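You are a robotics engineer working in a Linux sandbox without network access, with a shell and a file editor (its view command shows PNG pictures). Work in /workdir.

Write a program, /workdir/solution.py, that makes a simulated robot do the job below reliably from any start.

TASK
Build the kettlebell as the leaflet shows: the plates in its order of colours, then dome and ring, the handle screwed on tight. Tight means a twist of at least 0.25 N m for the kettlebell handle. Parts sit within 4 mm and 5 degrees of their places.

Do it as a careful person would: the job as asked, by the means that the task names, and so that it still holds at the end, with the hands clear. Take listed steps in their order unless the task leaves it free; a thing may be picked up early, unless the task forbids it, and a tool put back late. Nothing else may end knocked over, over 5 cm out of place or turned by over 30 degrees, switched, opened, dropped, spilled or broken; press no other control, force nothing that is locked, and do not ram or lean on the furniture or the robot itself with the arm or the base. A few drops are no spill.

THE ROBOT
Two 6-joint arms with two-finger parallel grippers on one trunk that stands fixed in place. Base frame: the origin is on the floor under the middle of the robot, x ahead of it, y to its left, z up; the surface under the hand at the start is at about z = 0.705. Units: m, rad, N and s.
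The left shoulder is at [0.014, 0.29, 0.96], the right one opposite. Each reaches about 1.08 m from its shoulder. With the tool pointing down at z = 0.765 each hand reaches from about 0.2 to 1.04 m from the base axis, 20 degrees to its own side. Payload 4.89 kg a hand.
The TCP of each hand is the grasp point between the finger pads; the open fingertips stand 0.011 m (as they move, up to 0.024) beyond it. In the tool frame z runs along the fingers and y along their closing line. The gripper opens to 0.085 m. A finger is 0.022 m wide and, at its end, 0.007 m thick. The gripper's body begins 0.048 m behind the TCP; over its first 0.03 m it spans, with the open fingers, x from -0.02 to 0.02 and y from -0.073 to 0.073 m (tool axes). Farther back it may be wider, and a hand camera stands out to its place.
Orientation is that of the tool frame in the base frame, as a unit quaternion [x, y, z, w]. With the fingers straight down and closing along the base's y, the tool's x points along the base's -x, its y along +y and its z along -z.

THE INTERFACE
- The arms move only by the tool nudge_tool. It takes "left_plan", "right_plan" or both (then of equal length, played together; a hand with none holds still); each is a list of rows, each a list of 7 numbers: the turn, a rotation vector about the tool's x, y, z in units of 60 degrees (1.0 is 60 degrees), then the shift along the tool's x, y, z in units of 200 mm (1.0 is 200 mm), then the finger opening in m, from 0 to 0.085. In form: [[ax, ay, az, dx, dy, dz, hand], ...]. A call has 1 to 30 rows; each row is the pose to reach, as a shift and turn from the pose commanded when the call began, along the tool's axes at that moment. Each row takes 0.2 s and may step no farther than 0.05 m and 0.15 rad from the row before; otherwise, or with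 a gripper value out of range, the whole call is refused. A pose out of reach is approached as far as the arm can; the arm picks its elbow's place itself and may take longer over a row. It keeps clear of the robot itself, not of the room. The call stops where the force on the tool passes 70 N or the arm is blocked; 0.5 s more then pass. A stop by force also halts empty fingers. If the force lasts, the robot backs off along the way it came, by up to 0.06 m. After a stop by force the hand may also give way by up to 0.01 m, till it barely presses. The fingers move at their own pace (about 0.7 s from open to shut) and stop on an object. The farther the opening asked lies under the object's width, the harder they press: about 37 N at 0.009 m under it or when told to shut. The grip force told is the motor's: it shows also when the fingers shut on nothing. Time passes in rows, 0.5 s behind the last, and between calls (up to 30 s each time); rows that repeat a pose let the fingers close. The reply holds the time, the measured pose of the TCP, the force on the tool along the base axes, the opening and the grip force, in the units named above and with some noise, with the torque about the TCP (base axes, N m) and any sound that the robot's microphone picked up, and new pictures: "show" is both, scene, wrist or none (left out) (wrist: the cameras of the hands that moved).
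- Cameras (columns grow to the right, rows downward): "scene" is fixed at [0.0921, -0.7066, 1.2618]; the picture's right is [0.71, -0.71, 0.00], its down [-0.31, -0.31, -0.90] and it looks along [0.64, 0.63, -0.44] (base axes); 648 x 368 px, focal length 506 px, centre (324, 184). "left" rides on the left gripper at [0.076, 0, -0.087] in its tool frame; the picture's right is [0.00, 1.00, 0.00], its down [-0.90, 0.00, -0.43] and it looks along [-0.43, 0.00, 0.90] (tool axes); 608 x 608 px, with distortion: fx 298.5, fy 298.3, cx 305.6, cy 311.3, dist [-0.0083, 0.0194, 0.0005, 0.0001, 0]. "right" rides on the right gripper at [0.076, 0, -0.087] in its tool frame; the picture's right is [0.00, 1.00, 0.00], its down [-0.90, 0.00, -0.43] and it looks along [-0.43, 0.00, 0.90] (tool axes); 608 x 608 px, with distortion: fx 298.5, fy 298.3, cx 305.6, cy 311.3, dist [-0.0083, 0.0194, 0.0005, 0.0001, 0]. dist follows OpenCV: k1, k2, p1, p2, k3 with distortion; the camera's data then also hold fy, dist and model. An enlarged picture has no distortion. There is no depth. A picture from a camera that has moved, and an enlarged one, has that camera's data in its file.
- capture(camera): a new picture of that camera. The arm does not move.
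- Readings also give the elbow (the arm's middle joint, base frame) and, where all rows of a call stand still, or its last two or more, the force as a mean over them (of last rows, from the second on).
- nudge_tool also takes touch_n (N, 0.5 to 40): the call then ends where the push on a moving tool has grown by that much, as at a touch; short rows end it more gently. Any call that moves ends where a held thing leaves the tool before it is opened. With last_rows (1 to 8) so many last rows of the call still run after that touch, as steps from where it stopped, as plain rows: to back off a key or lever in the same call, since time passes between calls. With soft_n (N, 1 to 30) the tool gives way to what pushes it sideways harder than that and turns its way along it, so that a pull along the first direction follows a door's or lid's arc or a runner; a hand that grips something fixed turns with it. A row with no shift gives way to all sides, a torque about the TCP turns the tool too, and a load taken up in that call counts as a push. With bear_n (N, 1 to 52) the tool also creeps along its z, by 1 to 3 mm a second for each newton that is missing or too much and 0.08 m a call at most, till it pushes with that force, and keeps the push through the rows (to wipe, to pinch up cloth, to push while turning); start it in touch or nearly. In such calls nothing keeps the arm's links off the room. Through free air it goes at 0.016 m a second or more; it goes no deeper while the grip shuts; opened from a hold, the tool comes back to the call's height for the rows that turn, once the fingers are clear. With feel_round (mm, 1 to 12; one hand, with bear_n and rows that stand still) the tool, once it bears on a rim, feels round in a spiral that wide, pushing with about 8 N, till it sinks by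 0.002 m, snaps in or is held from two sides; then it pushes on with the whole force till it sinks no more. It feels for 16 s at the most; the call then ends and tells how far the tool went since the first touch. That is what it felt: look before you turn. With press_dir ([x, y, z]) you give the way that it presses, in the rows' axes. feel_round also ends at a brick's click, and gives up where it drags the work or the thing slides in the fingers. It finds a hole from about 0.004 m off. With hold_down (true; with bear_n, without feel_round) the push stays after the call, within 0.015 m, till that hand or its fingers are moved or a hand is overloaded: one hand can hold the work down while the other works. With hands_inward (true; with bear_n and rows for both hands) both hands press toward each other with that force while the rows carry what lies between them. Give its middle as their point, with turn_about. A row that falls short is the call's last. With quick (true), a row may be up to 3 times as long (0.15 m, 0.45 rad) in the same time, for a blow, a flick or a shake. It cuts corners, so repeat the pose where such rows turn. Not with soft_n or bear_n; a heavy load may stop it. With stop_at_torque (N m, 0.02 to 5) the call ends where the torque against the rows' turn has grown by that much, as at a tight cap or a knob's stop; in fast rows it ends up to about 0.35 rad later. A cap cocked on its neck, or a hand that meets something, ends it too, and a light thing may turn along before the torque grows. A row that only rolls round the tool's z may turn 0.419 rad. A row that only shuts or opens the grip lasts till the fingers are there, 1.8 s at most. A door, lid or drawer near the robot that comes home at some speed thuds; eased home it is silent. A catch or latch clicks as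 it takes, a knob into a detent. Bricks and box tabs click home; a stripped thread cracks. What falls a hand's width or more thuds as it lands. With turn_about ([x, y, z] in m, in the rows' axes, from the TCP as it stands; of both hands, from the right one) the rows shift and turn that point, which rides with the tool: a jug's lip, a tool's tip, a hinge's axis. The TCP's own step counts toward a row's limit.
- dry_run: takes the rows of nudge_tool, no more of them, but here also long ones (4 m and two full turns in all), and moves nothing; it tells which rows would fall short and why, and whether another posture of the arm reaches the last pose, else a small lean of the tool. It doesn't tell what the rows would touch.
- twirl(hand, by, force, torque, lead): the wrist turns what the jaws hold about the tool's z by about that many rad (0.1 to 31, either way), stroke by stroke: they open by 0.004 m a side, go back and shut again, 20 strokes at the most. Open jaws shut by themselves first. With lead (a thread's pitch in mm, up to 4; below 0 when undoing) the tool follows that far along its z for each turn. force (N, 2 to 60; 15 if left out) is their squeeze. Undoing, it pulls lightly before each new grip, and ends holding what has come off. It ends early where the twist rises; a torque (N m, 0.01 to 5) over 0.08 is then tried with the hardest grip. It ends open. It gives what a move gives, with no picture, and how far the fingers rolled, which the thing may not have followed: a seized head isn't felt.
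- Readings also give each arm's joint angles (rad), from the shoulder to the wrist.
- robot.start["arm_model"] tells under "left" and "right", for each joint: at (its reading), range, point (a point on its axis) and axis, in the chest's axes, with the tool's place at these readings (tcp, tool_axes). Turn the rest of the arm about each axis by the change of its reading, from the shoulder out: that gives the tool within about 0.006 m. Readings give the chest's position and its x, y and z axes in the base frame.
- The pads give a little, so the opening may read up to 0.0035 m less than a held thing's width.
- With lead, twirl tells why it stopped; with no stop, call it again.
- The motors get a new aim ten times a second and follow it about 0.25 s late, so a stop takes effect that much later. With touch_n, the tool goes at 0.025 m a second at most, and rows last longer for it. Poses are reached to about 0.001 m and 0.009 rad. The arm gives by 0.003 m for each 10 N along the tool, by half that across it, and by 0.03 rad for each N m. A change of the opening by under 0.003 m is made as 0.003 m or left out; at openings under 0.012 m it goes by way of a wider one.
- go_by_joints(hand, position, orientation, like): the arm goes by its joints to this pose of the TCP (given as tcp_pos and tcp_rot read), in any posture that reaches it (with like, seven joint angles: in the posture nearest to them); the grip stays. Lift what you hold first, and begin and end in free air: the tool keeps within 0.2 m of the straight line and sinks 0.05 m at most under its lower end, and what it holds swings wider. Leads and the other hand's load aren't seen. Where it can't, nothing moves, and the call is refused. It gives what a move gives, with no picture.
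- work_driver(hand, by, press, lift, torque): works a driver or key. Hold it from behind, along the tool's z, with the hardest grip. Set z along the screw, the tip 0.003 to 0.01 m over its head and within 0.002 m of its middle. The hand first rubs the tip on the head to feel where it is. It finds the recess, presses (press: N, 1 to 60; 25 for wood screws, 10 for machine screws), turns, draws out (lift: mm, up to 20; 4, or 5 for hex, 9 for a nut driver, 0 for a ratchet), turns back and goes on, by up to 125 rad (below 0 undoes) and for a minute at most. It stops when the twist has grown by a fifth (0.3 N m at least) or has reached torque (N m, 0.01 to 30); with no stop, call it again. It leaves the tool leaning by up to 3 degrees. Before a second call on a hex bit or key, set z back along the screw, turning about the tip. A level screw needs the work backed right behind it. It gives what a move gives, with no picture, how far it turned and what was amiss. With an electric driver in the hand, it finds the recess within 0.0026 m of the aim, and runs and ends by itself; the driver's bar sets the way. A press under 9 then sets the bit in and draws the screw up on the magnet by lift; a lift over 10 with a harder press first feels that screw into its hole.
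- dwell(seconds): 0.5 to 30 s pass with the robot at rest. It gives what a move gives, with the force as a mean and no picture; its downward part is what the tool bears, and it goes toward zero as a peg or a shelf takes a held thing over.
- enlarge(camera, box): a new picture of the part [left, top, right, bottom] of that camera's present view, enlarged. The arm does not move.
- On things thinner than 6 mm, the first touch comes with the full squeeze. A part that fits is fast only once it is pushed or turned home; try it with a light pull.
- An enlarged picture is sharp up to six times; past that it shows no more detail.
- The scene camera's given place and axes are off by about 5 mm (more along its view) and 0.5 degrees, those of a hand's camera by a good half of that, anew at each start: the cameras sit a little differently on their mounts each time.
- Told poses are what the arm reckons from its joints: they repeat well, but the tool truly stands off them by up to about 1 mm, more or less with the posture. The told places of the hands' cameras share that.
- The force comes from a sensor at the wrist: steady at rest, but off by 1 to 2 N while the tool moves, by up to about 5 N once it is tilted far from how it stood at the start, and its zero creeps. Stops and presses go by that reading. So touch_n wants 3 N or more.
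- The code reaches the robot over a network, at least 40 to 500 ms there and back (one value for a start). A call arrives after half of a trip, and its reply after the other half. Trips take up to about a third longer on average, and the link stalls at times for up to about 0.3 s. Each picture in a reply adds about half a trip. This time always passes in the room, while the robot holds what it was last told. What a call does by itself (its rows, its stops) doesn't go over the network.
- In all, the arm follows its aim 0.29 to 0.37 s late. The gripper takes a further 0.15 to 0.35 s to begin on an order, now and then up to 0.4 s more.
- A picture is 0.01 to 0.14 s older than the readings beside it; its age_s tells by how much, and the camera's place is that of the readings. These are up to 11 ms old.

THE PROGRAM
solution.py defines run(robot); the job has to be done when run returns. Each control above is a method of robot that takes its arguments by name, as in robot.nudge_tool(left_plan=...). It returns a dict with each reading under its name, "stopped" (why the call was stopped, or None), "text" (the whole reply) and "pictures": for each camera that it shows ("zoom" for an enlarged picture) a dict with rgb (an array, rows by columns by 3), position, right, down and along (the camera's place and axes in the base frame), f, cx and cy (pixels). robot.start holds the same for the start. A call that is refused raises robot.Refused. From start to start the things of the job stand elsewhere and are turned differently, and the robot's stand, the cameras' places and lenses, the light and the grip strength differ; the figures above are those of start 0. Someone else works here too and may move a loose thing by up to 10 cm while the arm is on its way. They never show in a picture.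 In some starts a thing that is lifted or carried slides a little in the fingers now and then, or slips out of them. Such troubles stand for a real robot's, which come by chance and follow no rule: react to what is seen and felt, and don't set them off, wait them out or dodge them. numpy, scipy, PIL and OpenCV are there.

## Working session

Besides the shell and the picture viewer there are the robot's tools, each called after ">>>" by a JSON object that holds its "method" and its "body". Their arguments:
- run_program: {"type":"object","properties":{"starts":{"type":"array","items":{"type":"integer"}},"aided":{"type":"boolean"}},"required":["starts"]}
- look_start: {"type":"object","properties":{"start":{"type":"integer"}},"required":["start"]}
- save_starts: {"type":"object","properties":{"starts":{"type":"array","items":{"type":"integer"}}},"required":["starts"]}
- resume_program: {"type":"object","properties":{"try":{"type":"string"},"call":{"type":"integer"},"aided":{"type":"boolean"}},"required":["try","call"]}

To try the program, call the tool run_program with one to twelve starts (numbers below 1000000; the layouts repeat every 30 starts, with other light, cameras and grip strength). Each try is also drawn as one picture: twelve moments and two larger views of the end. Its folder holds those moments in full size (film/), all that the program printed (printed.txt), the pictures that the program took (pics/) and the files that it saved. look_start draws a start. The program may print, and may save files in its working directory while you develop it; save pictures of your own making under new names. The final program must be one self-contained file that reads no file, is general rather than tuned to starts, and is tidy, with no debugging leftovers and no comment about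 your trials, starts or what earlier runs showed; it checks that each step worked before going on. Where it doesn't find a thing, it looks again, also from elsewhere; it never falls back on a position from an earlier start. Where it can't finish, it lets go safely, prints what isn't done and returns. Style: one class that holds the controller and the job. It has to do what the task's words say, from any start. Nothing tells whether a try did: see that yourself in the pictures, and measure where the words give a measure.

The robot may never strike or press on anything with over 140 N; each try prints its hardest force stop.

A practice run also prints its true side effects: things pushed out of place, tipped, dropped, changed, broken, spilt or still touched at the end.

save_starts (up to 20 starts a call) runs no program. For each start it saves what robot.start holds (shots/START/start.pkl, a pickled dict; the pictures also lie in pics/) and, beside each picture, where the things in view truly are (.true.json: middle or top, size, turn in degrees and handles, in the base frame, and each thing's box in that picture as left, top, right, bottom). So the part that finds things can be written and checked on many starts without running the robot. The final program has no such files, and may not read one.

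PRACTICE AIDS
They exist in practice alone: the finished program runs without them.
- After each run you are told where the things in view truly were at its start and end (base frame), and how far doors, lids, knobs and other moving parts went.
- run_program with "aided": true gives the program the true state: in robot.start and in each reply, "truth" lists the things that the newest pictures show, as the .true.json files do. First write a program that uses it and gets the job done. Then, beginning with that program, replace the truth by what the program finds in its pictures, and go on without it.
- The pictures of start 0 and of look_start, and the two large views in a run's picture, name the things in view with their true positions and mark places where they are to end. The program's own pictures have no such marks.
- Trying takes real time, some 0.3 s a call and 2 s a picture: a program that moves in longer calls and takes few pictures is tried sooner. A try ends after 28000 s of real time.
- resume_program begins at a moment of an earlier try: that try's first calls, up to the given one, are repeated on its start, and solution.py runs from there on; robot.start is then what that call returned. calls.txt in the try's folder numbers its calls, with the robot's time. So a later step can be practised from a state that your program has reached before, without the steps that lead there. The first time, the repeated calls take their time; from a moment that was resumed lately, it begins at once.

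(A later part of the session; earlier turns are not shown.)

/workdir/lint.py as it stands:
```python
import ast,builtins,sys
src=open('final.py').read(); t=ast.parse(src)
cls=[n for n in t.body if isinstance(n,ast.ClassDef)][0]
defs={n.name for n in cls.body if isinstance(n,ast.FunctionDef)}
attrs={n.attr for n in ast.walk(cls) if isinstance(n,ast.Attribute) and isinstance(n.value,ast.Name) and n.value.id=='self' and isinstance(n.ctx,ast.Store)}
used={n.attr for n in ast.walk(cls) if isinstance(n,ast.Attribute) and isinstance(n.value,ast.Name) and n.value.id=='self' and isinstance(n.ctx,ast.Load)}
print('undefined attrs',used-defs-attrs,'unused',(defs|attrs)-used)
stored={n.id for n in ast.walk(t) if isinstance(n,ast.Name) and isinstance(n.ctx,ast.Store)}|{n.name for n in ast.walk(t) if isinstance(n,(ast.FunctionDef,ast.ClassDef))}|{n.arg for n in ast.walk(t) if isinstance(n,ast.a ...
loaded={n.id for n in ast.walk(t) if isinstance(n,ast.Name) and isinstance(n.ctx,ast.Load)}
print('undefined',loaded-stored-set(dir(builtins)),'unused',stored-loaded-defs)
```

>>> {"method": "run_program", "body": {"starts": [1063,1015,1026,2101,3342,4577,5808,6149,7380,8614,9853,11092]}}

```text
start 1063: the program ran to its end; ended at 660 s after 288 calls; force stops 0; side effects: none; picture: runs/044_start1063/film.png
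truly, at the start (base frame, m): kettlebell foot middle [0.683, -0.002, 0.802], turned -102.0 degrees; weight plate middle [0.681, -0.159, 0.778], turned -84.0 degrees; weight plate middle [0.685, -0.198, 0.764], turned -84.0 degrees; weight plate middle [0.689, -0.237, 0.781], turned -84.0 degrees; weight plate middle [0.694, -0.276, 0.772], turned -84.0 degrees; weight plate middle [0.698, -0.315, 0.764], turned -84.0 degrees; weight plate middle [0.702, -0.353, 0.778], turned -84.0 degrees; weight plate middle [0.707, -0.392, 0.772], turned -84.0 degrees; kettlebell dome middle [0.635, 0.353, 0.724], turned -83.0 degrees; lock ring middle [0.622, 0.206, 0.715], turned -83.0 degrees; kettlebell handle middle [0.712, 0.247, 0.767], turned -83.0 degrees; plate tray middle [0.694, -0.276, 0.725], turned -84.0 degrees; handle tray middle [0.668, 0.282, 0.716], turned -83.0 degrees
truly, at the end (base frame, m): kettlebell foot middle [0.682, -0.002, 0.802], turned -103.0 degrees; weight plate middle [0.683, -0.002, 0.799], turned -82.0 degrees; weight plate middle [0.683, -0.001, 0.831], turned -80.0 degrees; weight plate middle [0.683, -0.003, 0.783], turned -80.0 degrees; weight plate middle [0.683, -0.001, 0.815], turned -84.0 degrees; weight plate middle [0.682, -0.002, 0.735], turned -88.0 degrees; weight plate middle [0.682, -0.002, 0.767], turned -81.0 degrees; weight plate middle [0.683, -0.001, 0.751], turned -83.0 degrees; kettlebell dome middle [0.683, -0.001, 0.854], turned 5.0 degrees; lock ring middle [0.682, -0.001, 0.875], turned 26.0 degrees; kettlebell handle middle [0.682, -0.002, 0.94], turned 75.0 degrees; plate tray middle [0.694, -0.276, 0.725], turned -84.0 degrees; handle tray middle [0.668, 0.282, 0.716], turned -83.0 degrees
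truly, parts that move: coffee mill drawer slides from 0 (shut) to 75 (open) mm: 0 at the start, 0 to 0 on the way, 0 at the end; coffee mill crank turns from 0 (shut) to 360 (open) degrees: 0 at the start, 0 to 0 on the way, 0 at the end
The leaflet shows: yellow, green, blue, red, blue, green, yellow
The kettlebell is built; its handle took a twist of 0.59 N m.

start 1015: the program ran to its end; ended at 740 s after 300 calls; force stops 0; side effects: none; picture: runs/044_start1015/film.png
truly, at the start (base frame, m): kettlebell foot middle [0.856, 0.006, 0.802], turned -117.0 degrees; weight plate middle [0.852, -0.158, 0.778], turned -90.0 degrees; weight plate middle [0.852, -0.197, 0.764], turned -90.0 degrees; weight plate middle [0.852, -0.236, 0.781], turned -90.0 degrees; weight plate middle [0.852, -0.275, 0.772], turned -90.0 degrees; weight plate middle [0.852, -0.314, 0.764], turned -90.0 degrees; weight plate middle [0.852, -0.353, 0.778], turned -90.0 degrees; weight plate middle [0.852, -0.392, 0.772], turned -90.0 degrees; kettlebell dome middle [0.879, 0.348, 0.724], turned -103.0 degrees; lock ring middle [0.817, 0.214, 0.715], turned -103.0 degrees; kettlebell handle middle [0.916, 0.221, 0.767], turned -103.0 degrees; plate tray middle [0.852, -0.275, 0.725], turned -90.0 degrees; handle tray middle [0.886, 0.269, 0.716], turned -103.0 degrees
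truly, at the end (base frame, m): kettlebell foot middle [0.794, 0.032, 0.802], turned -118.0 degrees; weight plate middle [0.794, 0.031, 0.799], turned -83.0 degrees; weight plate middle [0.794, 0.032, 0.831], turned -85.0 degrees; weight plate middle [0.794, 0.031, 0.783], turned -82.0 degrees; weight plate middle [0.793, 0.031, 0.815], turned -83.0 degrees; weight plate middle [0.793, 0.031, 0.735], turned -83.0 degrees; weight plate middle [0.793, 0.032, 0.767], turned -82.0 degrees; weight plate middle [0.794, 0.032, 0.751], turned -84.0 degrees; kettlebell dome middle [0.794, 0.032, 0.854], turned 7.0 degrees; lock ring middle [0.794, 0.032, 0.875], turned 26.0 degrees; kettlebell handle middle [0.794, 0.032, 0.94], turned 79.0 degrees
truly, parts that move: coffee mill drawer slides from 0 (shut) to 75 (open) mm: 0 at the start, 0 to 0 on the way, 0 at the end; coffee mill crank turns from 0 (shut) to 360 (open) degrees: 0 at the start, 0 to 0 on the way, 0 at the end
The leaflet shows: yellow, green, blue, red, blue, green, yellow
The kettlebell is built; its handle took a twist of 0.53 N m.

start 1026: the program ran to its end; ended at 741 s after 294 calls; force stops 0; side effects: none; picture: runs/044_start1026/film.png
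truly, at the start (base frame, m): kettlebell foot middle [0.718, 0.089, 0.802], turned -96.0 degrees; weight plate middle [0.657, -0.059, 0.778], turned -82.0 degrees; weight plate middle [0.663, -0.098, 0.764], turned -82.0 degrees; weight plate middle [0.668, -0.136, 0.781], turned -82.0 degrees; weight plate middle [0.673, -0.175, 0.772], turned -82.0 degrees; weight plate middle [0.678, -0.213, 0.764], turned -82.0 degrees; weight plate middle [0.683, -0.252, 0.778], turned -82.0 degrees; weight plate middle [0.689, -0.291, 0.772], turned -82.0 degrees; kettlebell dome middle [0.723, 0.489, 0.724], turned -103.0 degrees; lock ring middle [0.662, 0.354, 0.715], turned -103.0 degrees; kettlebell handle middle [0.761, 0.362, 0.767], turned -103.0 degrees; handle tray middle [0.731, 0.41, 0.716], turned -103.0 degrees; plate tray middle [0.673, -0.175, 0.725], turned -82.0 degrees; kettlebell leaflet middle [1.015, 0.417, 0.838], turned -81.0 degrees
truly, at the end (base frame, m): kettlebell foot middle [0.717, 0.089, 0.802], turned -97.0 degrees; weight plate middle [0.719, 0.089, 0.799], turned -82.0 degrees; weight plate middle [0.719, 0.09, 0.831], turned -85.0 degrees; weight plate middle [0.718, 0.089, 0.783], turned -82.0 degrees; weight plate middle [0.717, 0.089, 0.815], turned -86.0 degrees; weight plate middle [0.717, 0.09, 0.735], turned -86.0 degrees; weight plate middle [0.718, 0.089, 0.767], turned -83.0 degrees; weight plate middle [0.717, 0.09, 0.751], turned -86.0 degrees; kettlebell dome middle [0.718, 0.09, 0.854], turned -14.0 degrees; lock ring middle [0.717, 0.089, 0.875], turned -14.0 degrees; kettlebell handle middle [0.717, 0.089, 0.94], turned 79.0 degrees; plate tray middle [0.673, -0.175, 0.725], turned -82.0 degrees; handle tray middle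 [0.731, 0.41, 0.716], turned -103.0 degrees
truly, parts that move: coffee mill drawer slides from 0 (shut) to 75 (open) mm: 0 at the start, 0 to 0 on the way, 0 at the end; coffee mill crank turns from 0 (shut) to 360 (open) degrees: 0 at the start, 0 to 0 on the way, 0 at the end
The leaflet shows: yellow, green, blue, red, blue, green, yellow
The kettlebell is built; its handle took a twist of 0.52 N m.

start 2101: the program ran to its end; ended at 657 s after 283 calls; force stops 0; side effects: none; picture: runs/044_start2101/film.png
truly, at the start (base frame, m): kettlebell foot middle [0.791, 0.108, 0.802], turned -106.0 degrees; weight plate middle [0.802, -0.058, 0.778], turned -90.0 degrees; weight plate middle [0.802, -0.097, 0.764], turned -90.0 degrees; weight plate middle [0.802, -0.136, 0.781], turned -90.0 degrees; weight plate middle [0.802, -0.175, 0.772], turned -90.0 degrees; weight plate middle [0.802, -0.214, 0.764], turned -90.0 degrees; weight plate middle [0.802, -0.253, 0.778], turned -90.0 degrees; weight plate middle [0.802, -0.292, 0.772], turned -90.0 degrees; kettlebell dome middle [0.763, 0.469, 0.724], turned -99.0 degrees; lock ring middle [0.71, 0.331, 0.715], turned -99.0 degrees; kettlebell handle middle [0.808, 0.345, 0.767], turned -99.0 degrees; handle tray middle [0.775, 0.391, 0.716], turned -99.0 degrees
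truly, at the end (base frame, m): kettlebell foot middle [0.79, 0.109, 0.802], turned -107.0 degrees; weight plate middle [0.79, 0.11, 0.799], turned -83.0 degrees; weight plate middle [0.789, 0.11, 0.831], turned -82.0 degrees; weight plate middle [0.789, 0.11, 0.783], turned -81.0 degrees; weight plate middle [0.789, 0.109, 0.815], turned -82.0 degrees; weight plate middle [0.789, 0.11, 0.735], turned -83.0 degrees; weight plate middle [0.789, 0.11, 0.767], turned -82.0 degrees; weight plate middle [0.789, 0.11, 0.751], turned -81.0 degrees; kettlebell dome middle [0.79, 0.11, 0.854], turned 10.0 degrees; lock ring middle [0.79, 0.109, 0.875], turned -31.0 degrees; kettlebell handle middle [0.79, 0.109, 0.94], turned 79.0 degrees; plate tray middle [0.802, -0.175, 0.725], turned -90.0 degrees
truly, parts that move: coffee mill drawer slides from 0 (shut) to 75 (open) mm: 0 at the start, 0 to 0 on the way, 0 at the end; coffee mill crank turns from 0 (shut) to 360 (open) degrees: 0 at the start, 0 to 0 on the way, 0 at the end
The leaflet shows: yellow, green, blue, red, blue, green, yellow
The kettlebell is built; its handle took a twist of 0.51 N m.

start 3342: the program ran to its end; ended at 673 s after 289 calls; force stops 0; side effects: none; picture: runs/044_start3342/film.png
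truly, at the start (base frame, m): kettlebell foot middle [0.691, 0.079, 0.802], turned -75.0 degrees; weight plate middle [0.698, -0.108, 0.778], turned -91.0 degrees; weight plate middle [0.698, -0.147, 0.764], turned -91.0 degrees; weight plate middle [0.697, -0.186, 0.781], turned -91.0 degrees; weight plate middle [0.696, -0.225, 0.772], turned -91.0 degrees; weight plate middle [0.696, -0.264, 0.764], turned -91.0 degrees; weight plate middle [0.695, -0.303, 0.778], turned -91.0 degrees; weight plate middle [0.694, -0.342, 0.772], turned -91.0 degrees; kettlebell dome middle [0.685, 0.394, 0.724], turned -86.0 degrees; lock ring middle [0.665, 0.247, 0.715], turned -86.0 degrees; kettlebell handle middle [0.758, 0.284, 0.767], turned -86.0 degrees; handle tray middle [0.715, 0.321, 0.716], turned -86.0 degrees; plate tray middle [0.696, -0.225, 0.725], turned -91.0 degrees; kettlebell leaflet middle [1.02, 0.36, 0.838], turned -83.0 degrees; coffee mill crank middle [0.84, -0.637, 0.903], turned to 0.0 degrees (shut 0.0, open 360.0)
truly, at the end (base frame, m): kettlebell foot middle [0.69, 0.079, 0.802], turned -76.0 degrees; weight plate middle [0.69, 0.08, 0.799], turned -82.0 degrees; weight plate middle [0.691, 0.08, 0.831], turned -85.0 degrees; weight plate middle [0.691, 0.079, 0.783], turned -85.0 degrees; weight plate middle [0.689, 0.08, 0.815], turned -87.0 degrees; weight plate middle [0.689, 0.079, 0.735], turned -86.0 degrees; weight plate middle [0.689, 0.079, 0.767], turned -82.0 degrees; weight plate middle [0.689, 0.08, 0.751], turned -85.0 degrees; kettlebell dome middle [0.689, 0.08, 0.854], turned 13.0 degrees; lock ring middle [0.69, 0.08, 0.875], turned 33.0 degrees; kettlebell handle middle [0.69, 0.079, 0.94], turned 78.0 degrees;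 plate tray middle [0.696, -0.225, 0.725], turned -91.0 degrees; handle tray middle [0.715, 0.321, 0.716], turned -86.0 degrees
truly, parts that move: coffee mill crank turns from 0 (shut) to 360 (open) degrees: 0 at the start, 0 to 0 on the way, 0 at the end; coffee mill drawer slides from 0 (shut) to 75 (open) mm: 0 at the start, 0 to 0 on the way, 0 at the end
The leaflet shows: yellow, green, blue, red, blue, green, yellow
The kettlebell is built; its handle took a twist of 0.52 N m.

start 4577: the program ran to its end; ended at 654 s after 289 calls; force stops 0; side effects: none; picture: runs/044_start4577/film.png
truly, at the start (base frame, m): kettlebell foot middle [0.756, 0.042, 0.802], turned -99.0 degrees; weight plate middle [0.752, -0.108, 0.778], turned -90.0 degrees; weight plate middle [0.752, -0.147, 0.764], turned -90.0 degrees; weight plate middle [0.752, -0.186, 0.781], turned -90.0 degrees; weight plate middle [0.752, -0.225, 0.772], turned -90.0 degrees; weight plate middle [0.752, -0.264, 0.764], turned -90.0 degrees; weight plate middle [0.752, -0.303, 0.778], turned -90.0 degrees; weight plate middle [0.752, -0.342, 0.772], turned -90.0 degrees; kettlebell dome middle [0.771, 0.417, 0.724], turned -107.0 degrees; lock ring middle [0.701, 0.287, 0.715], turned -107.0 degrees; kettlebell handle middle [0.8, 0.288, 0.767], turned -107.0 degrees; plate tray middle [0.752, -0.225, 0.725], turned -90.0 degrees; handle tray middle [0.773, 0.338, 0.716], turned -107.0 degrees
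truly, at the end (base frame, m): kettlebell foot middle [0.755, 0.042, 0.802], turned -100.0 degrees; weight plate middle [0.756, 0.042, 0.799], turned -83.0 degrees; weight plate middle [0.755, 0.042, 0.831], turned -83.0 degrees; weight plate middle [0.755, 0.043, 0.783], turned -82.0 degrees; weight plate middle [0.755, 0.042, 0.815], turned -85.0 degrees; weight plate middle [0.754, 0.042, 0.735], turned -88.0 degrees; weight plate middle [0.755, 0.042, 0.767], turned -82.0 degrees; weight plate middle [0.754, 0.042, 0.751], turned -84.0 degrees; kettlebell dome middle [0.755, 0.043, 0.854], turned -18.0 degrees; lock ring middle [0.755, 0.043, 0.875], turned -17.0 degrees; kettlebell handle middle [0.755, 0.042, 0.94], turned 80.0 degrees; plate tray middle [0.752, -0.225, 0.725], turned -90.0 degrees
truly, parts that move: coffee mill drawer slides from 0 (shut) to 75 (open) mm: 0 at the start, 0 to 0 on the way, 0 at the end; coffee mill crank turns from 0 (shut) to 360 (open) degrees: 0 at the start, 0 to 0 on the way, 0 at the end
The leaflet shows: yellow, green, blue, red, blue, green, yellow
The kettlebell is built; its handle took a twist of 0.52 N m.

start 5808: the program ran to its end; ended at 642 s after 283 calls; force stops 0; side effects: none; picture: runs/044_start5808/film.png
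truly, at the start (base frame, m): kettlebell foot middle [0.628, 0.068, 0.802], turned -102.0 degrees; weight plate middle [0.652, -0.108, 0.778], turned -90.0 degrees; weight plate middle [0.652, -0.147, 0.764], turned -90.0 degrees; weight plate middle [0.652, -0.186, 0.781], turned -90.0 degrees; weight plate middle [0.652, -0.225, 0.772], turned -90.0 degrees; weight plate middle [0.652, -0.264, 0.764], turned -90.0 degrees; weight plate middle [0.652, -0.303, 0.778], turned -90.0 degrees; weight plate middle [0.652, -0.342, 0.772], turned -90.0 degrees; kettlebell dome middle [0.691, 0.414, 0.724], turned -109.0 degrees; lock ring middle [0.615, 0.286, 0.715], turned -109.0 degrees; kettlebell handle middle [0.715, 0.284, 0.767], turned -109.0 degrees; handle tray middle [0.69, 0.335, 0.716], turned -109.0 degrees; plate tray middle [0.652, -0.225, 0.725], turned -90.0 degrees; kettlebell leaflet middle [0.993, 0.359, 0.838], turned -94.0 degrees
truly, at the end (base frame, m): kettlebell foot middle [0.628, 0.068, 0.802], turned -103.0 degrees; weight plate middle [0.629, 0.067, 0.799], turned -81.0 degrees; weight plate middle [0.628, 0.068, 0.831], turned -82.0 degrees; weight plate middle [0.628, 0.067, 0.783], turned -80.0 degrees; weight plate middle [0.628, 0.068, 0.815], turned -85.0 degrees; weight plate middle [0.628, 0.068, 0.735], turned -83.0 degrees; weight plate middle [0.627, 0.067, 0.767], turned -81.0 degrees; weight plate middle [0.628, 0.068, 0.751], turned -81.0 degrees; kettlebell dome middle [0.628, 0.068, 0.854], turned 11.0 degrees; lock ring middle [0.628, 0.068, 0.875], turned -29.0 degrees; kettlebell handle middle [0.628, 0.068, 0.94], turned 83.0 degrees; plate tray middle [0.652, -0.225, 0.725], turned -90.0 degrees; handle tray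 middle [0.69, 0.335, 0.716], turned -109.0 degrees
truly, parts that move: coffee mill crank turns from 0 (shut) to 360 (open) degrees: 0 at the start, 0 to 0 on the way, 0 at the end; coffee mill drawer slides from 0 (shut) to 75 (open) mm: 0 at the start, 0 to 0 on the way, 0 at the end
The leaflet shows: yellow, green, blue, red, blue, green, yellow
The kettlebell is built; its handle took a twist of 0.53 N m.

start 6149: the program ran to its end; ended at 734 s after 299 calls; force stops 0; side effects: none; picture: runs/044_start6149/film.png
truly, at the start (base frame, m): kettlebell foot middle [0.793, -0.077, 0.802], turned -77.0 degrees; weight plate middle [0.802, -0.208, 0.778], turned -90.0 degrees; weight plate middle [0.802, -0.247, 0.764], turned -90.0 degrees; weight plate middle [0.802, -0.286, 0.781], turned -90.0 degrees; weight plate middle [0.802, -0.325, 0.772], turned -90.0 degrees; weight plate middle [0.802, -0.364, 0.764], turned -90.0 degrees; weight plate middle [0.802, -0.403, 0.778], turned -90.0 degrees; weight plate middle [0.802, -0.442, 0.772], turned -90.0 degrees; kettlebell dome middle [0.83, 0.363, 0.724], turned -113.0 degrees; lock ring middle [0.746, 0.242, 0.715], turned -113.0 degrees; kettlebell handle middle [0.845, 0.232, 0.767], turned -113.0 degrees; handle tray middle [0.824, 0.284, 0.716], turned -113.0 degrees; plate tray middle [0.802, -0.325, 0.725], turned -90.0 degrees
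truly, at the end (base frame, m): kettlebell foot middle [0.739, 0.024, 0.802], turned -77.0 degrees; weight plate middle [0.74, 0.025, 0.799], turned -81.0 degrees; weight plate middle [0.739, 0.025, 0.831], turned -86.0 degrees; weight plate middle [0.739, 0.025, 0.783], turned -84.0 degrees; weight plate middle [0.74, 0.025, 0.815], turned -88.0 degrees; weight plate middle [0.738, 0.025, 0.735], turned -89.0 degrees; weight plate middle [0.738, 0.025, 0.767], turned -82.0 degrees; weight plate middle [0.739, 0.025, 0.751], turned -85.0 degrees; kettlebell dome middle [0.739, 0.024, 0.854], turned 6.0 degrees; lock ring middle [0.739, 0.025, 0.875], turned -24.0 degrees; kettlebell handle middle [0.739, 0.024, 0.94], turned 80.0 degrees; plate tray middle [0.802, -0.325, 0.725], turned -90.0 degrees
truly, parts that move: coffee mill drawer slides from 0 (shut) to 75 (open) mm: 0 at the start, 0 to 0 on the way, 0 at the end; coffee mill crank turns from 0 (shut) to 360 (open) degrees: 0 at the start, 0 to 0 on the way, 0 at the end
The leaflet shows: yellow, green, blue, red, blue, green, yellow
Trouble with finding the foot: the foot is not where it was seen.
The kettlebell is built; its handle took a twist of 0.51 N m.

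start 7380: the program ran to its end; ended at 699 s after 302 calls; force stops 0; side effects: none; picture: runs/044_start7380/film.png
truly, at the start (base frame, m): kettlebell foot middle [0.759, -0.113, 0.802], turned -74.0 degrees; weight plate middle [0.752, -0.258, 0.778], turned -90.0 degrees; weight plate middle [0.752, -0.297, 0.764], turned -90.0 degrees; weight plate middle [0.752, -0.336, 0.781], turned -90.0 degrees; weight plate middle [0.752, -0.375, 0.772], turned -90.0 degrees; weight plate middle [0.752, -0.414, 0.764], turned -90.0 degrees; weight plate middle [0.752, -0.453, 0.778], turned -90.0 degrees; weight plate middle [0.752, -0.492, 0.772], turned -90.0 degrees; kettlebell dome middle [0.718, 0.283, 0.724], turned -78.0 degrees; lock ring middle [0.718, 0.135, 0.715], turned -78.0 degrees; kettlebell handle middle [0.805, 0.184, 0.767], turned -78.0 degrees; handle tray middle [0.758, 0.215, 0.716], turned -78.0 degrees; plate tray middle [0.752, -0.375, 0.725], turned -90.0 degrees; kettlebell leaflet middle [1.074, 0.216, 0.838], turned -97.0 degrees
truly, at the end (base frame, m): kettlebell foot middle [0.719, -0.088, 0.802], turned -74.0 degrees; weight plate middle [0.72, -0.088, 0.799], turned -88.0 degrees; weight plate middle [0.719, -0.087, 0.831], turned -86.0 degrees; weight plate middle [0.718, -0.088, 0.783], turned -109.0 degrees; weight plate middle [0.719, -0.088, 0.815], turned -84.0 degrees; weight plate middle [0.718, -0.088, 0.735], turned -85.0 degrees; weight plate middle [0.718, -0.089, 0.767], turned -90.0 degrees; weight plate middle [0.719, -0.088, 0.751], turned -85.0 degrees; kettlebell dome middle [0.718, -0.088, 0.854], turned 12.0 degrees; lock ring middle [0.718, -0.087, 0.875], turned 10.0 degrees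; kettlebell handle middle [0.719, -0.088, 0.94], turned 80.0 degrees; plate tray middle [0.752, -0.375, 0.725], turned -90.0 degrees
truly, parts that move: coffee mill drawer slides from 0 (shut) to 75 (open) mm: 0 at the start, 0 to 0 on the way, 0 at the end
The leaflet shows: yellow, green, blue, red, blue, green, yellow
The kettlebell is built; its handle took a twist of 0.52 N m.

start 8614: the program ran to its end; ended at 645 s after 292 calls; force stops 0; side effects: none; picture: runs/044_start8614/film.png
truly, at the start (base frame, m): kettlebell foot middle [0.728, -0.025, 0.802], turned -95.0 degrees; weight plate middle [0.754, -0.207, 0.778], turned -89.0 degrees; weight plate middle [0.755, -0.246, 0.764], turned -89.0 degrees; weight plate middle [0.755, -0.285, 0.781], turned -89.0 degrees; weight plate middle [0.756, -0.324, 0.772], turned -89.0 degrees; weight plate middle [0.756, -0.363, 0.764], turned -89.0 degrees; weight plate middle [0.757, -0.402, 0.778], turned -89.0 degrees; weight plate middle [0.757, -0.441, 0.772], turned -89.0 degrees; kettlebell dome middle [0.75, 0.327, 0.724], turned -93.0 degrees; lock ring middle [0.713, 0.183, 0.715], turned -93.0 degrees; kettlebell handle middle [0.809, 0.209, 0.767], turned -93.0 degrees; plate tray middle [0.756, -0.324, 0.725], turned -89.0 degrees; handle tray middle [0.771, 0.251, 0.716], turned -93.0 degrees
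truly, at the end (base frame, m): kettlebell foot middle [0.728, -0.025, 0.802], turned -96.0 degrees; weight plate middle [0.729, -0.025, 0.799], turned -81.0 degrees; weight plate middle [0.728, -0.024, 0.831], turned -85.0 degrees; weight plate middle [0.728, -0.024, 0.783], turned -81.0 degrees; weight plate middle [0.728, -0.024, 0.815], turned -85.0 degrees; weight plate middle [0.727, -0.024, 0.735], turned -85.0 degrees; weight plate middle [0.728, -0.024, 0.767], turned -83.0 degrees; weight plate middle [0.727, -0.024, 0.751], turned -85.0 degrees; kettlebell dome middle [0.728, -0.024, 0.854], turned 7.0 degrees; lock ring middle [0.728, -0.023, 0.875], turned -24.0 degrees; kettlebell handle middle [0.728, -0.025, 0.94], turned 78.0 degrees; plate tray middle [0.756, -0.324, 0.725], turned -89.0 degrees
truly, parts that move: coffee mill drawer slides from 0 (shut) to 75 (open) mm: 0 at the start, 0 to 0 on the way, 0 at the end; coffee mill crank turns from 0 (shut) to 360 (open) degrees: 0 at the start, 0 to 0 on the way, 0 at the end
The leaflet shows: yellow, green, blue, red, blue, green, yellow
The kettlebell is built; its handle took a twist of 0.53 N m.

start 9853: the program ran to its end; ended at 655 s after 285 calls; force stops 0; side effects: none; picture: runs/044_start9853/film.png
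truly, at the start (base frame, m): kettlebell foot middle [0.683, -0.002, 0.802], turned -102.0 degrees; weight plate middle [0.681, -0.159, 0.778], turned -84.0 degrees; weight plate middle [0.685, -0.198, 0.764], turned -84.0 degrees; weight plate middle [0.689, -0.237, 0.781], turned -84.0 degrees; weight plate middle [0.694, -0.276, 0.772], turned -84.0 degrees; weight plate middle [0.698, -0.315, 0.764], turned -84.0 degrees; weight plate middle [0.702, -0.353, 0.778], turned -84.0 degrees; weight plate middle [0.707, -0.392, 0.772], turned -84.0 degrees; kettlebell dome middle [0.635, 0.353, 0.724], turned -83.0 degrees; lock ring middle [0.622, 0.206, 0.715], turned -83.0 degrees; kettlebell handle middle [0.712, 0.247, 0.767], turned -83.0 degrees; plate tray middle [0.694, -0.276, 0.725], turned -84.0 degrees; handle tray middle [0.668, 0.282, 0.716], turned -83.0 degrees
truly, at the end (base frame, m): kettlebell foot middle [0.682, -0.002, 0.802], turned -103.0 degrees; weight plate middle [0.683, -0.003, 0.799], turned -82.0 degrees; weight plate middle [0.682, -0.003, 0.831], turned -79.0 degrees; weight plate middle [0.682, -0.003, 0.783], turned -81.0 degrees; weight plate middle [0.681, -0.002, 0.815], turned -83.0 degrees; weight plate middle [0.682, -0.002, 0.735], turned -87.0 degrees; weight plate middle [0.682, -0.001, 0.767], turned -82.0 degrees; weight plate middle [0.683, -0.002, 0.751], turned -83.0 degrees; kettlebell dome middle [0.683, -0.002, 0.854], turned 6.0 degrees; lock ring middle [0.682, -0.002, 0.875], turned 26.0 degrees; kettlebell handle middle [0.682, -0.002, 0.94], turned 80.0 degrees; plate tray middle [0.694, -0.276, 0.725], turned -84.0 degrees; handle tray middle [0.668, 0.282, 0.716], turned -83.0 degrees
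truly, parts that move: coffee mill drawer slides from 0 (shut) to 75 (open) mm: 0 at the start, 0 to 0 on the way, 0 at the end; coffee mill crank turns from 0 (shut) to 360 (open) degrees: 0 at the start, 0 to 0 on the way, 0 at the end
The leaflet shows: yellow, green, blue, red, blue, green, yellow
The kettlebell is built; its handle took a twist of 0.51 N m.

start 11092: the program ran to its end; ended at 745 s after 292 calls; force stops 0; side effects: none; picture: runs/044_start11092/film.png
truly, at the start (base frame, m): kettlebell foot middle [0.84, 0.084, 0.802], turned -77.0 degrees; weight plate middle [0.824, -0.112, 0.778], turned -73.0 degrees; weight plate middle [0.836, -0.149, 0.764], turned -73.0 degrees; weight plate middle [0.847, -0.186, 0.781], turned -73.0 degrees; weight plate middle [0.859, -0.223, 0.772], turned -73.0 degrees; weight plate middle [0.87, -0.261, 0.764], turned -73.0 degrees; weight plate middle [0.882, -0.298, 0.778], turned -73.0 degrees; weight plate middle [0.893, -0.335, 0.772], turned -73.0 degrees; kettlebell dome middle [0.814, 0.404, 0.724], turned -85.0 degrees; lock ring middle [0.798, 0.257, 0.715], turned -85.0 degrees; kettlebell handle middle [0.89, 0.296, 0.767], turned -85.0 degrees; plate tray middle [0.859, -0.223, 0.725], turned -73.0 degrees
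truly, at the end (base frame, m): kettlebell foot middle [0.827, 0.088, 0.802], turned -78.0 degrees; weight plate middle [0.827, 0.089, 0.799], turned -83.0 degrees; weight plate middle [0.828, 0.088, 0.831], turned -86.0 degrees; weight plate middle [0.826, 0.088, 0.783], turned -85.0 degrees; weight plate middle [0.827, 0.088, 0.815], turned -84.0 degrees; weight plate middle [0.826, 0.088, 0.735], turned -89.0 degrees; weight plate middle [0.826, 0.088, 0.767], turned -82.0 degrees; weight plate middle [0.826, 0.088, 0.751], turned -83.0 degrees; kettlebell dome middle [0.827, 0.088, 0.854], turned 6.0 degrees; lock ring middle [0.827, 0.089, 0.875], turned 34.0 degrees; kettlebell handle middle [0.827, 0.088, 0.94], turned 80.0 degrees
truly, parts that move: coffee mill drawer slides from 0 (shut) to 75 (open) mm: 0 at the start, 0 to 0 on the way, 0 at the end; coffee mill crank turns from 0 (shut) to 360 (open) degrees: 0 at the start, 0 to 0 on the way, 0 at the end
The leaflet shows: yellow, green, blue, red, blue, green, yellow
The kettlebell is built; its handle took a twist of 0.53 N m.
```

```bash
cd /workdir && cmp final.py solution.py && echo same && python3 lint.py && awk 'length>120' solution.py && python3 - <<'E'
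import cv2,glob,numpy as np
ims=[]
for d in sorted(glob.glob('runs/044_start*'),key=lambda s:int(s.split('start')[1])):
    im=cv2.imread(d+'/film.png')[:200*3]
    c=cv2.imread(d+'/film.png')[400:600,960:1280]
    c=cv2.resize(c,None,fx=1.5,fy=1.5,interpolation=cv2.INTER_CUBIC)
    cv2.putText(c,d.split('start')[1],(380,28),0,0.8,(0,255,255),2); ims.append(c)
cv2.imwrite('tmp/ends.png',np.vstack([np.hstack(ims[i:i+4]) for i in range(0,12,4)]))
E
grep -c "" runs/044_start*/printed.txt; grep -h Trouble runs/044_start*/printed.txt; ls runs/044_start6149/film
```

```text
same
undefined attrs set() unused {'__init__', 'run'}
undefined set() unused {'_'}
runs/044_start1015/printed.txt:2
runs/044_start1026/printed.txt:2
runs/044_start1063/printed.txt:2
runs/044_start11092/printed.txt:2
runs/044_start2101/printed.txt:2
runs/044_start3342/printed.txt:2
runs/044_start4577/printed.txt:2
runs/044_start5808/printed.txt:2
runs/044_start6149/printed.txt:3
runs/044_start7380/printed.txt:2
runs/044_start8614/printed.txt:2
runs/044_start9853/printed.txt:2
Trouble with finding the foot: the foot is not where it was seen.
00_0s.png
01_28s.png
02_59s.png
03_103s.png
04_132s.png
05_172s.png
06_217s.png
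07_270s.png
08_344s.png
09_491s.png
10_609s.png
11_734s.png
```

View /workdir/tmp/ends.png

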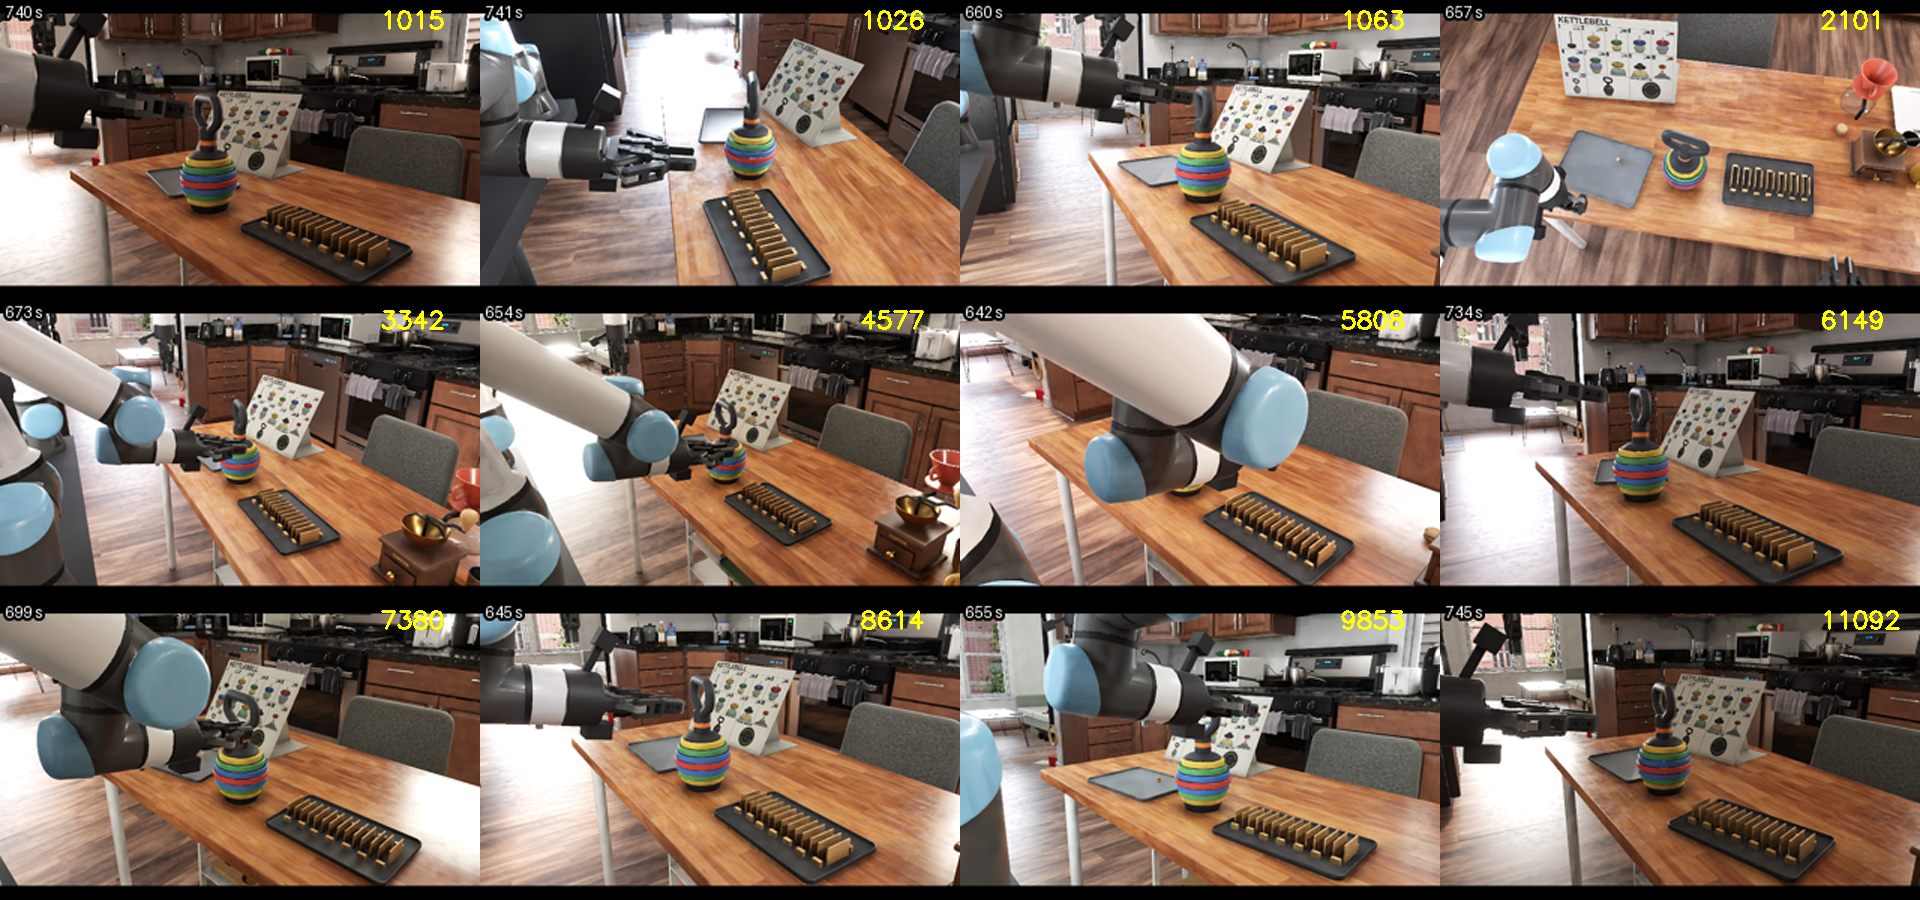

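View /workdir/runs/044_start6149/film.png

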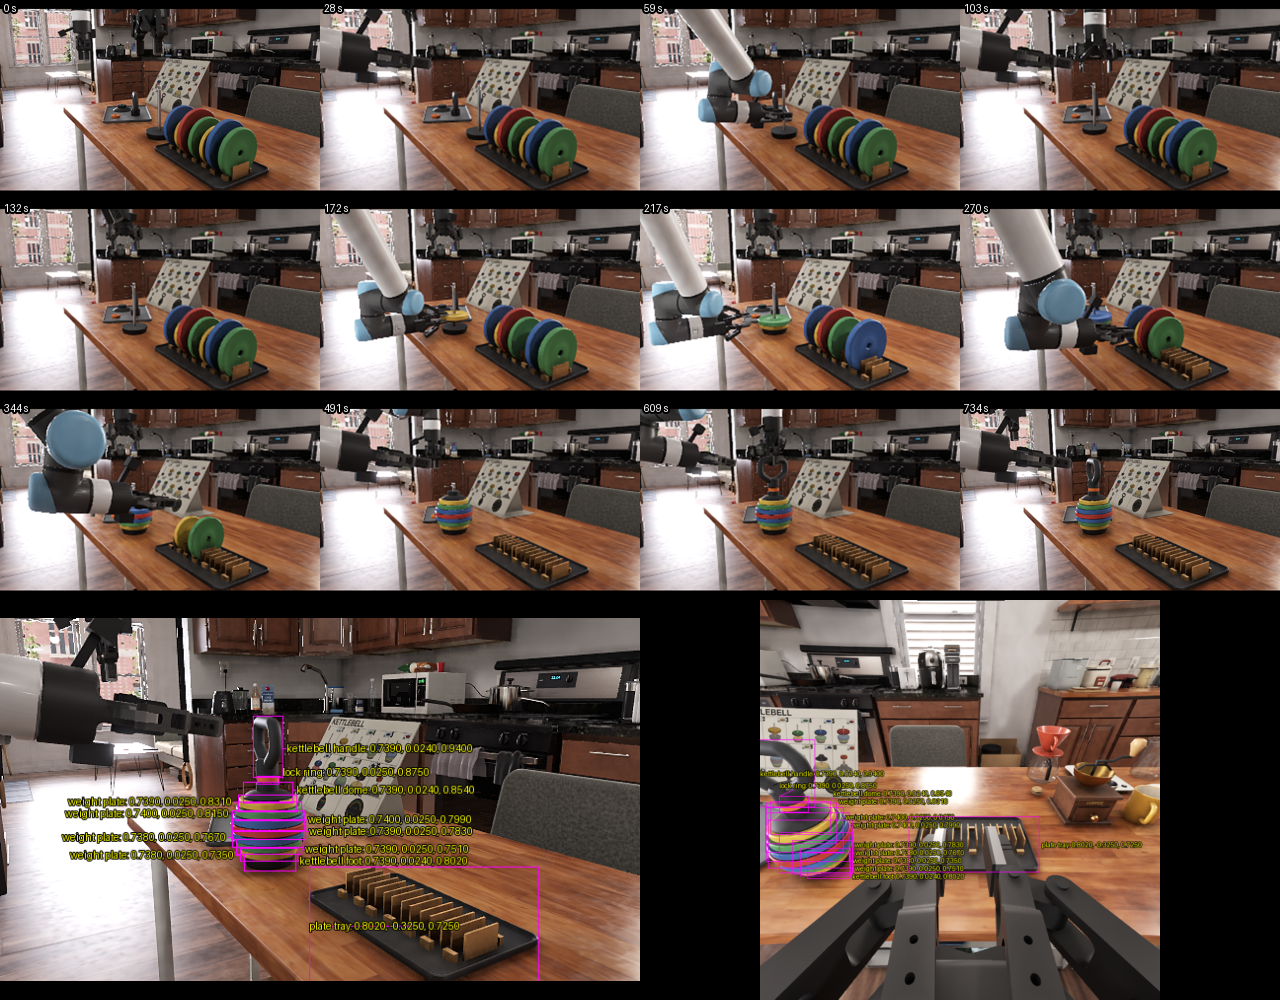

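```bash
cd /workdir && head -34 runs/044_start6149/calls.txt | cut -c1-200; ls runs/044_start6149/pics | grep png | head -12; for s in 1015 7380 11092 1026; do echo; echo $s; sed -n 10,26p runs/044_start$s/calls.txt | cut -c1-60 | tr '\n' ';'; done
```

```text
1 2.6 s nudge_tool
2 7.0 s go_by_joints
3 9.6 s nudge_tool
4 9.8 s capture
5 10.6 s enlarge
6 13.9 s nudge_tool
7 14.1 s capture
8 21.6 s nudge_tool
9 24.2 s nudge_tool
10 24.4 s capture
11 27.7 s nudge_tool
12 27.9 s capture
13 35.8 s nudge_tool
14 39.2 s nudge_tool
15 39.3 s capture
16 46.4 s nudge_tool
17 51.1 s nudge_tool
18 52.9 s nudge_tool
19 57.1 s nudge_tool
20 58.9 s nudge_tool
21 62.3 s nudge_tool
22 64.7 s nudge_tool
23 67.6 s nudge_tool
24 72.2 s nudge_tool
25 72.4 s enlarge
26 74.7 s nudge_tool
27 77.7 s nudge_tool
28 77.9 s capture
29 84.7 s nudge_tool
30 89.0 s nudge_tool
31 89.2 s capture
32 92.3 s nudge_tool
33 92.4 s capture
34 103.0 s nudge_tool
000_left.png
000_right.png
000_scene.png
005_left.png
006_zoom.png
009_right.png
013_left.png
016_left.png
020_right.png
035_zoom.png
039_right.png
043_left.png

1015
10 23.8 s capture;11 26.9 s nudge_tool;12 27.1 s capture;13 36.8 s nudge_tool;14 40.7 s nudge_tool;15 40.9 s capture;16 48.1 s nudge_tool;17 52.8 s nudge_tool;18 54.6 s nudge_tool;19 59.3 s nudge_tool;20 61.1 s nudge_tool;21 64.6 s nudge_tool;22 67.0 s nudge_tool;23 70.5 s nudge_tool;24 74.9 s nudge_tool;25 75.1 s enlarge;26 81.5 s nudge_tool;
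7380
10 23.3 s capture;11 26.2 s nudge_tool;12 26.3 s capture;13 35.5 s nudge_tool;14 38.8 s nudge_tool;15 39.0 s capture;16 46.0 s nudge_tool;17 50.6 s nudge_tool;18 52.5 s nudge_tool;19 56.3 s nudge_tool;20 58.5 s nudge_tool;21 61.9 s nudge_tool;22 64.2 s nudge_tool;23 66.8 s nudge_tool;24 71.1 s nudge_tool;25 71.2 s enlarge;26 77.5 s nudge_tool;
11092
10 25.4 s capture;11 28.6 s nudge_tool;12 28.9 s capture;13 38.1 s nudge_tool;14 42.4 s nudge_tool;15 42.7 s capture;16 50.0 s nudge_tool;17 54.7 s nudge_tool;18 56.7 s nudge_tool;19 59.4 s nudge_tool;20 61.3 s nudge_tool;21 64.8 s nudge_tool;22 67.3 s nudge_tool;23 71.0 s nudge_tool;24 75.5 s nudge_tool;25 75.8 s enlarge;26 82.3 s nudge_tool;
1026
10 26.3 s capture;11 29.4 s nudge_tool;12 29.8 s capture;13 39.4 s nudge_tool;14 39.7 s enlarge;15 46.3 s nudge_tool;16 46.6 s enlarge;17 50.1 s nudge_tool;18 50.4 s enlarge;19 53.4 s nudge_tool;20 53.7 s enlarge;21 57.5 s nudge_tool;22 57.8 s enlarge;23 61.9 s nudge_tool;24 62.2 s enlarge;25 66.5 s nudge_tool;26 66.8 s enlarge;
```

View /workdir/runs/044_start5808/film.png

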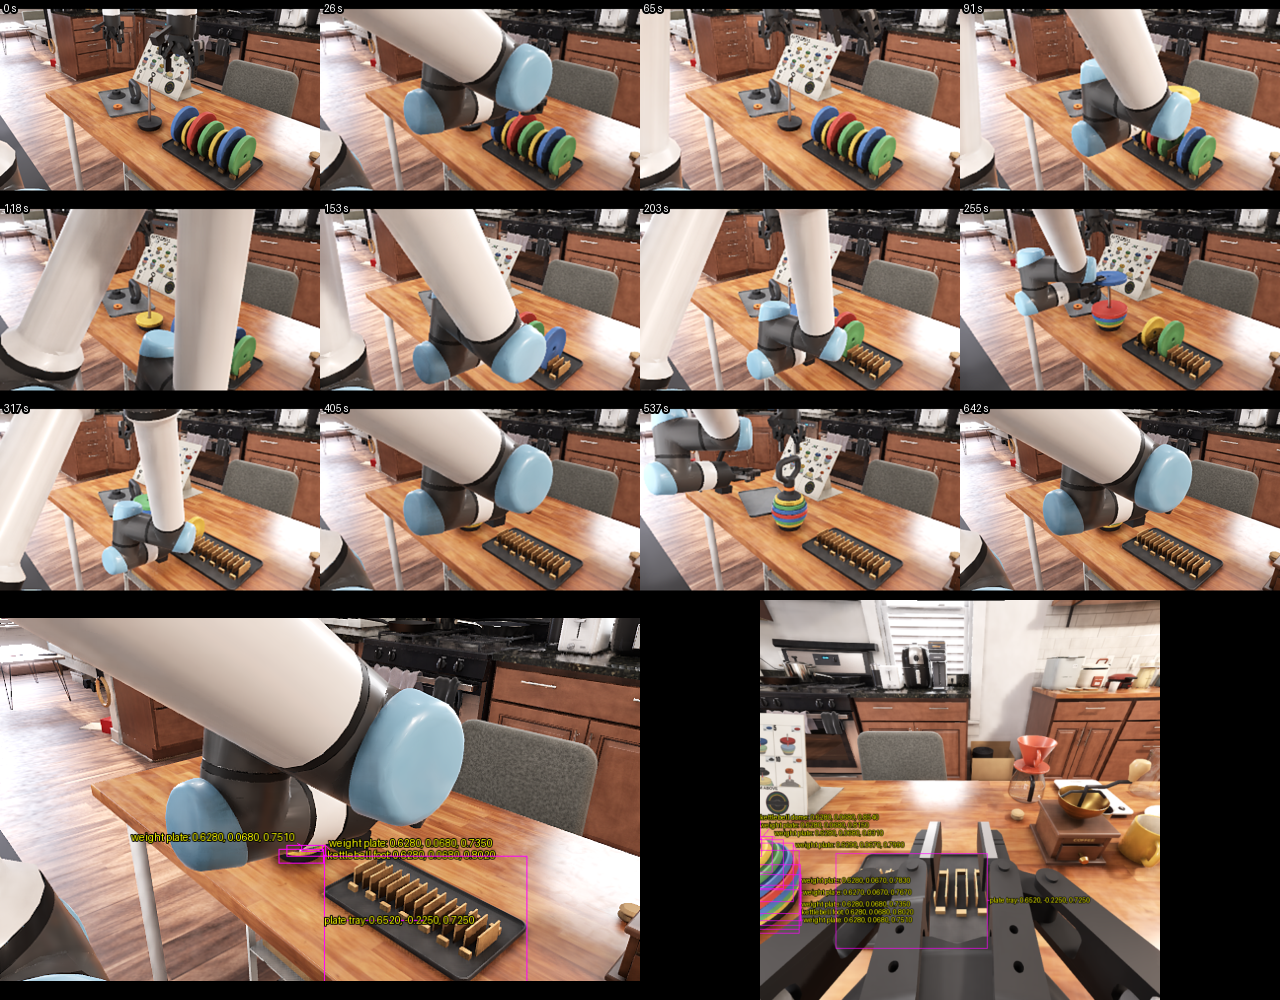

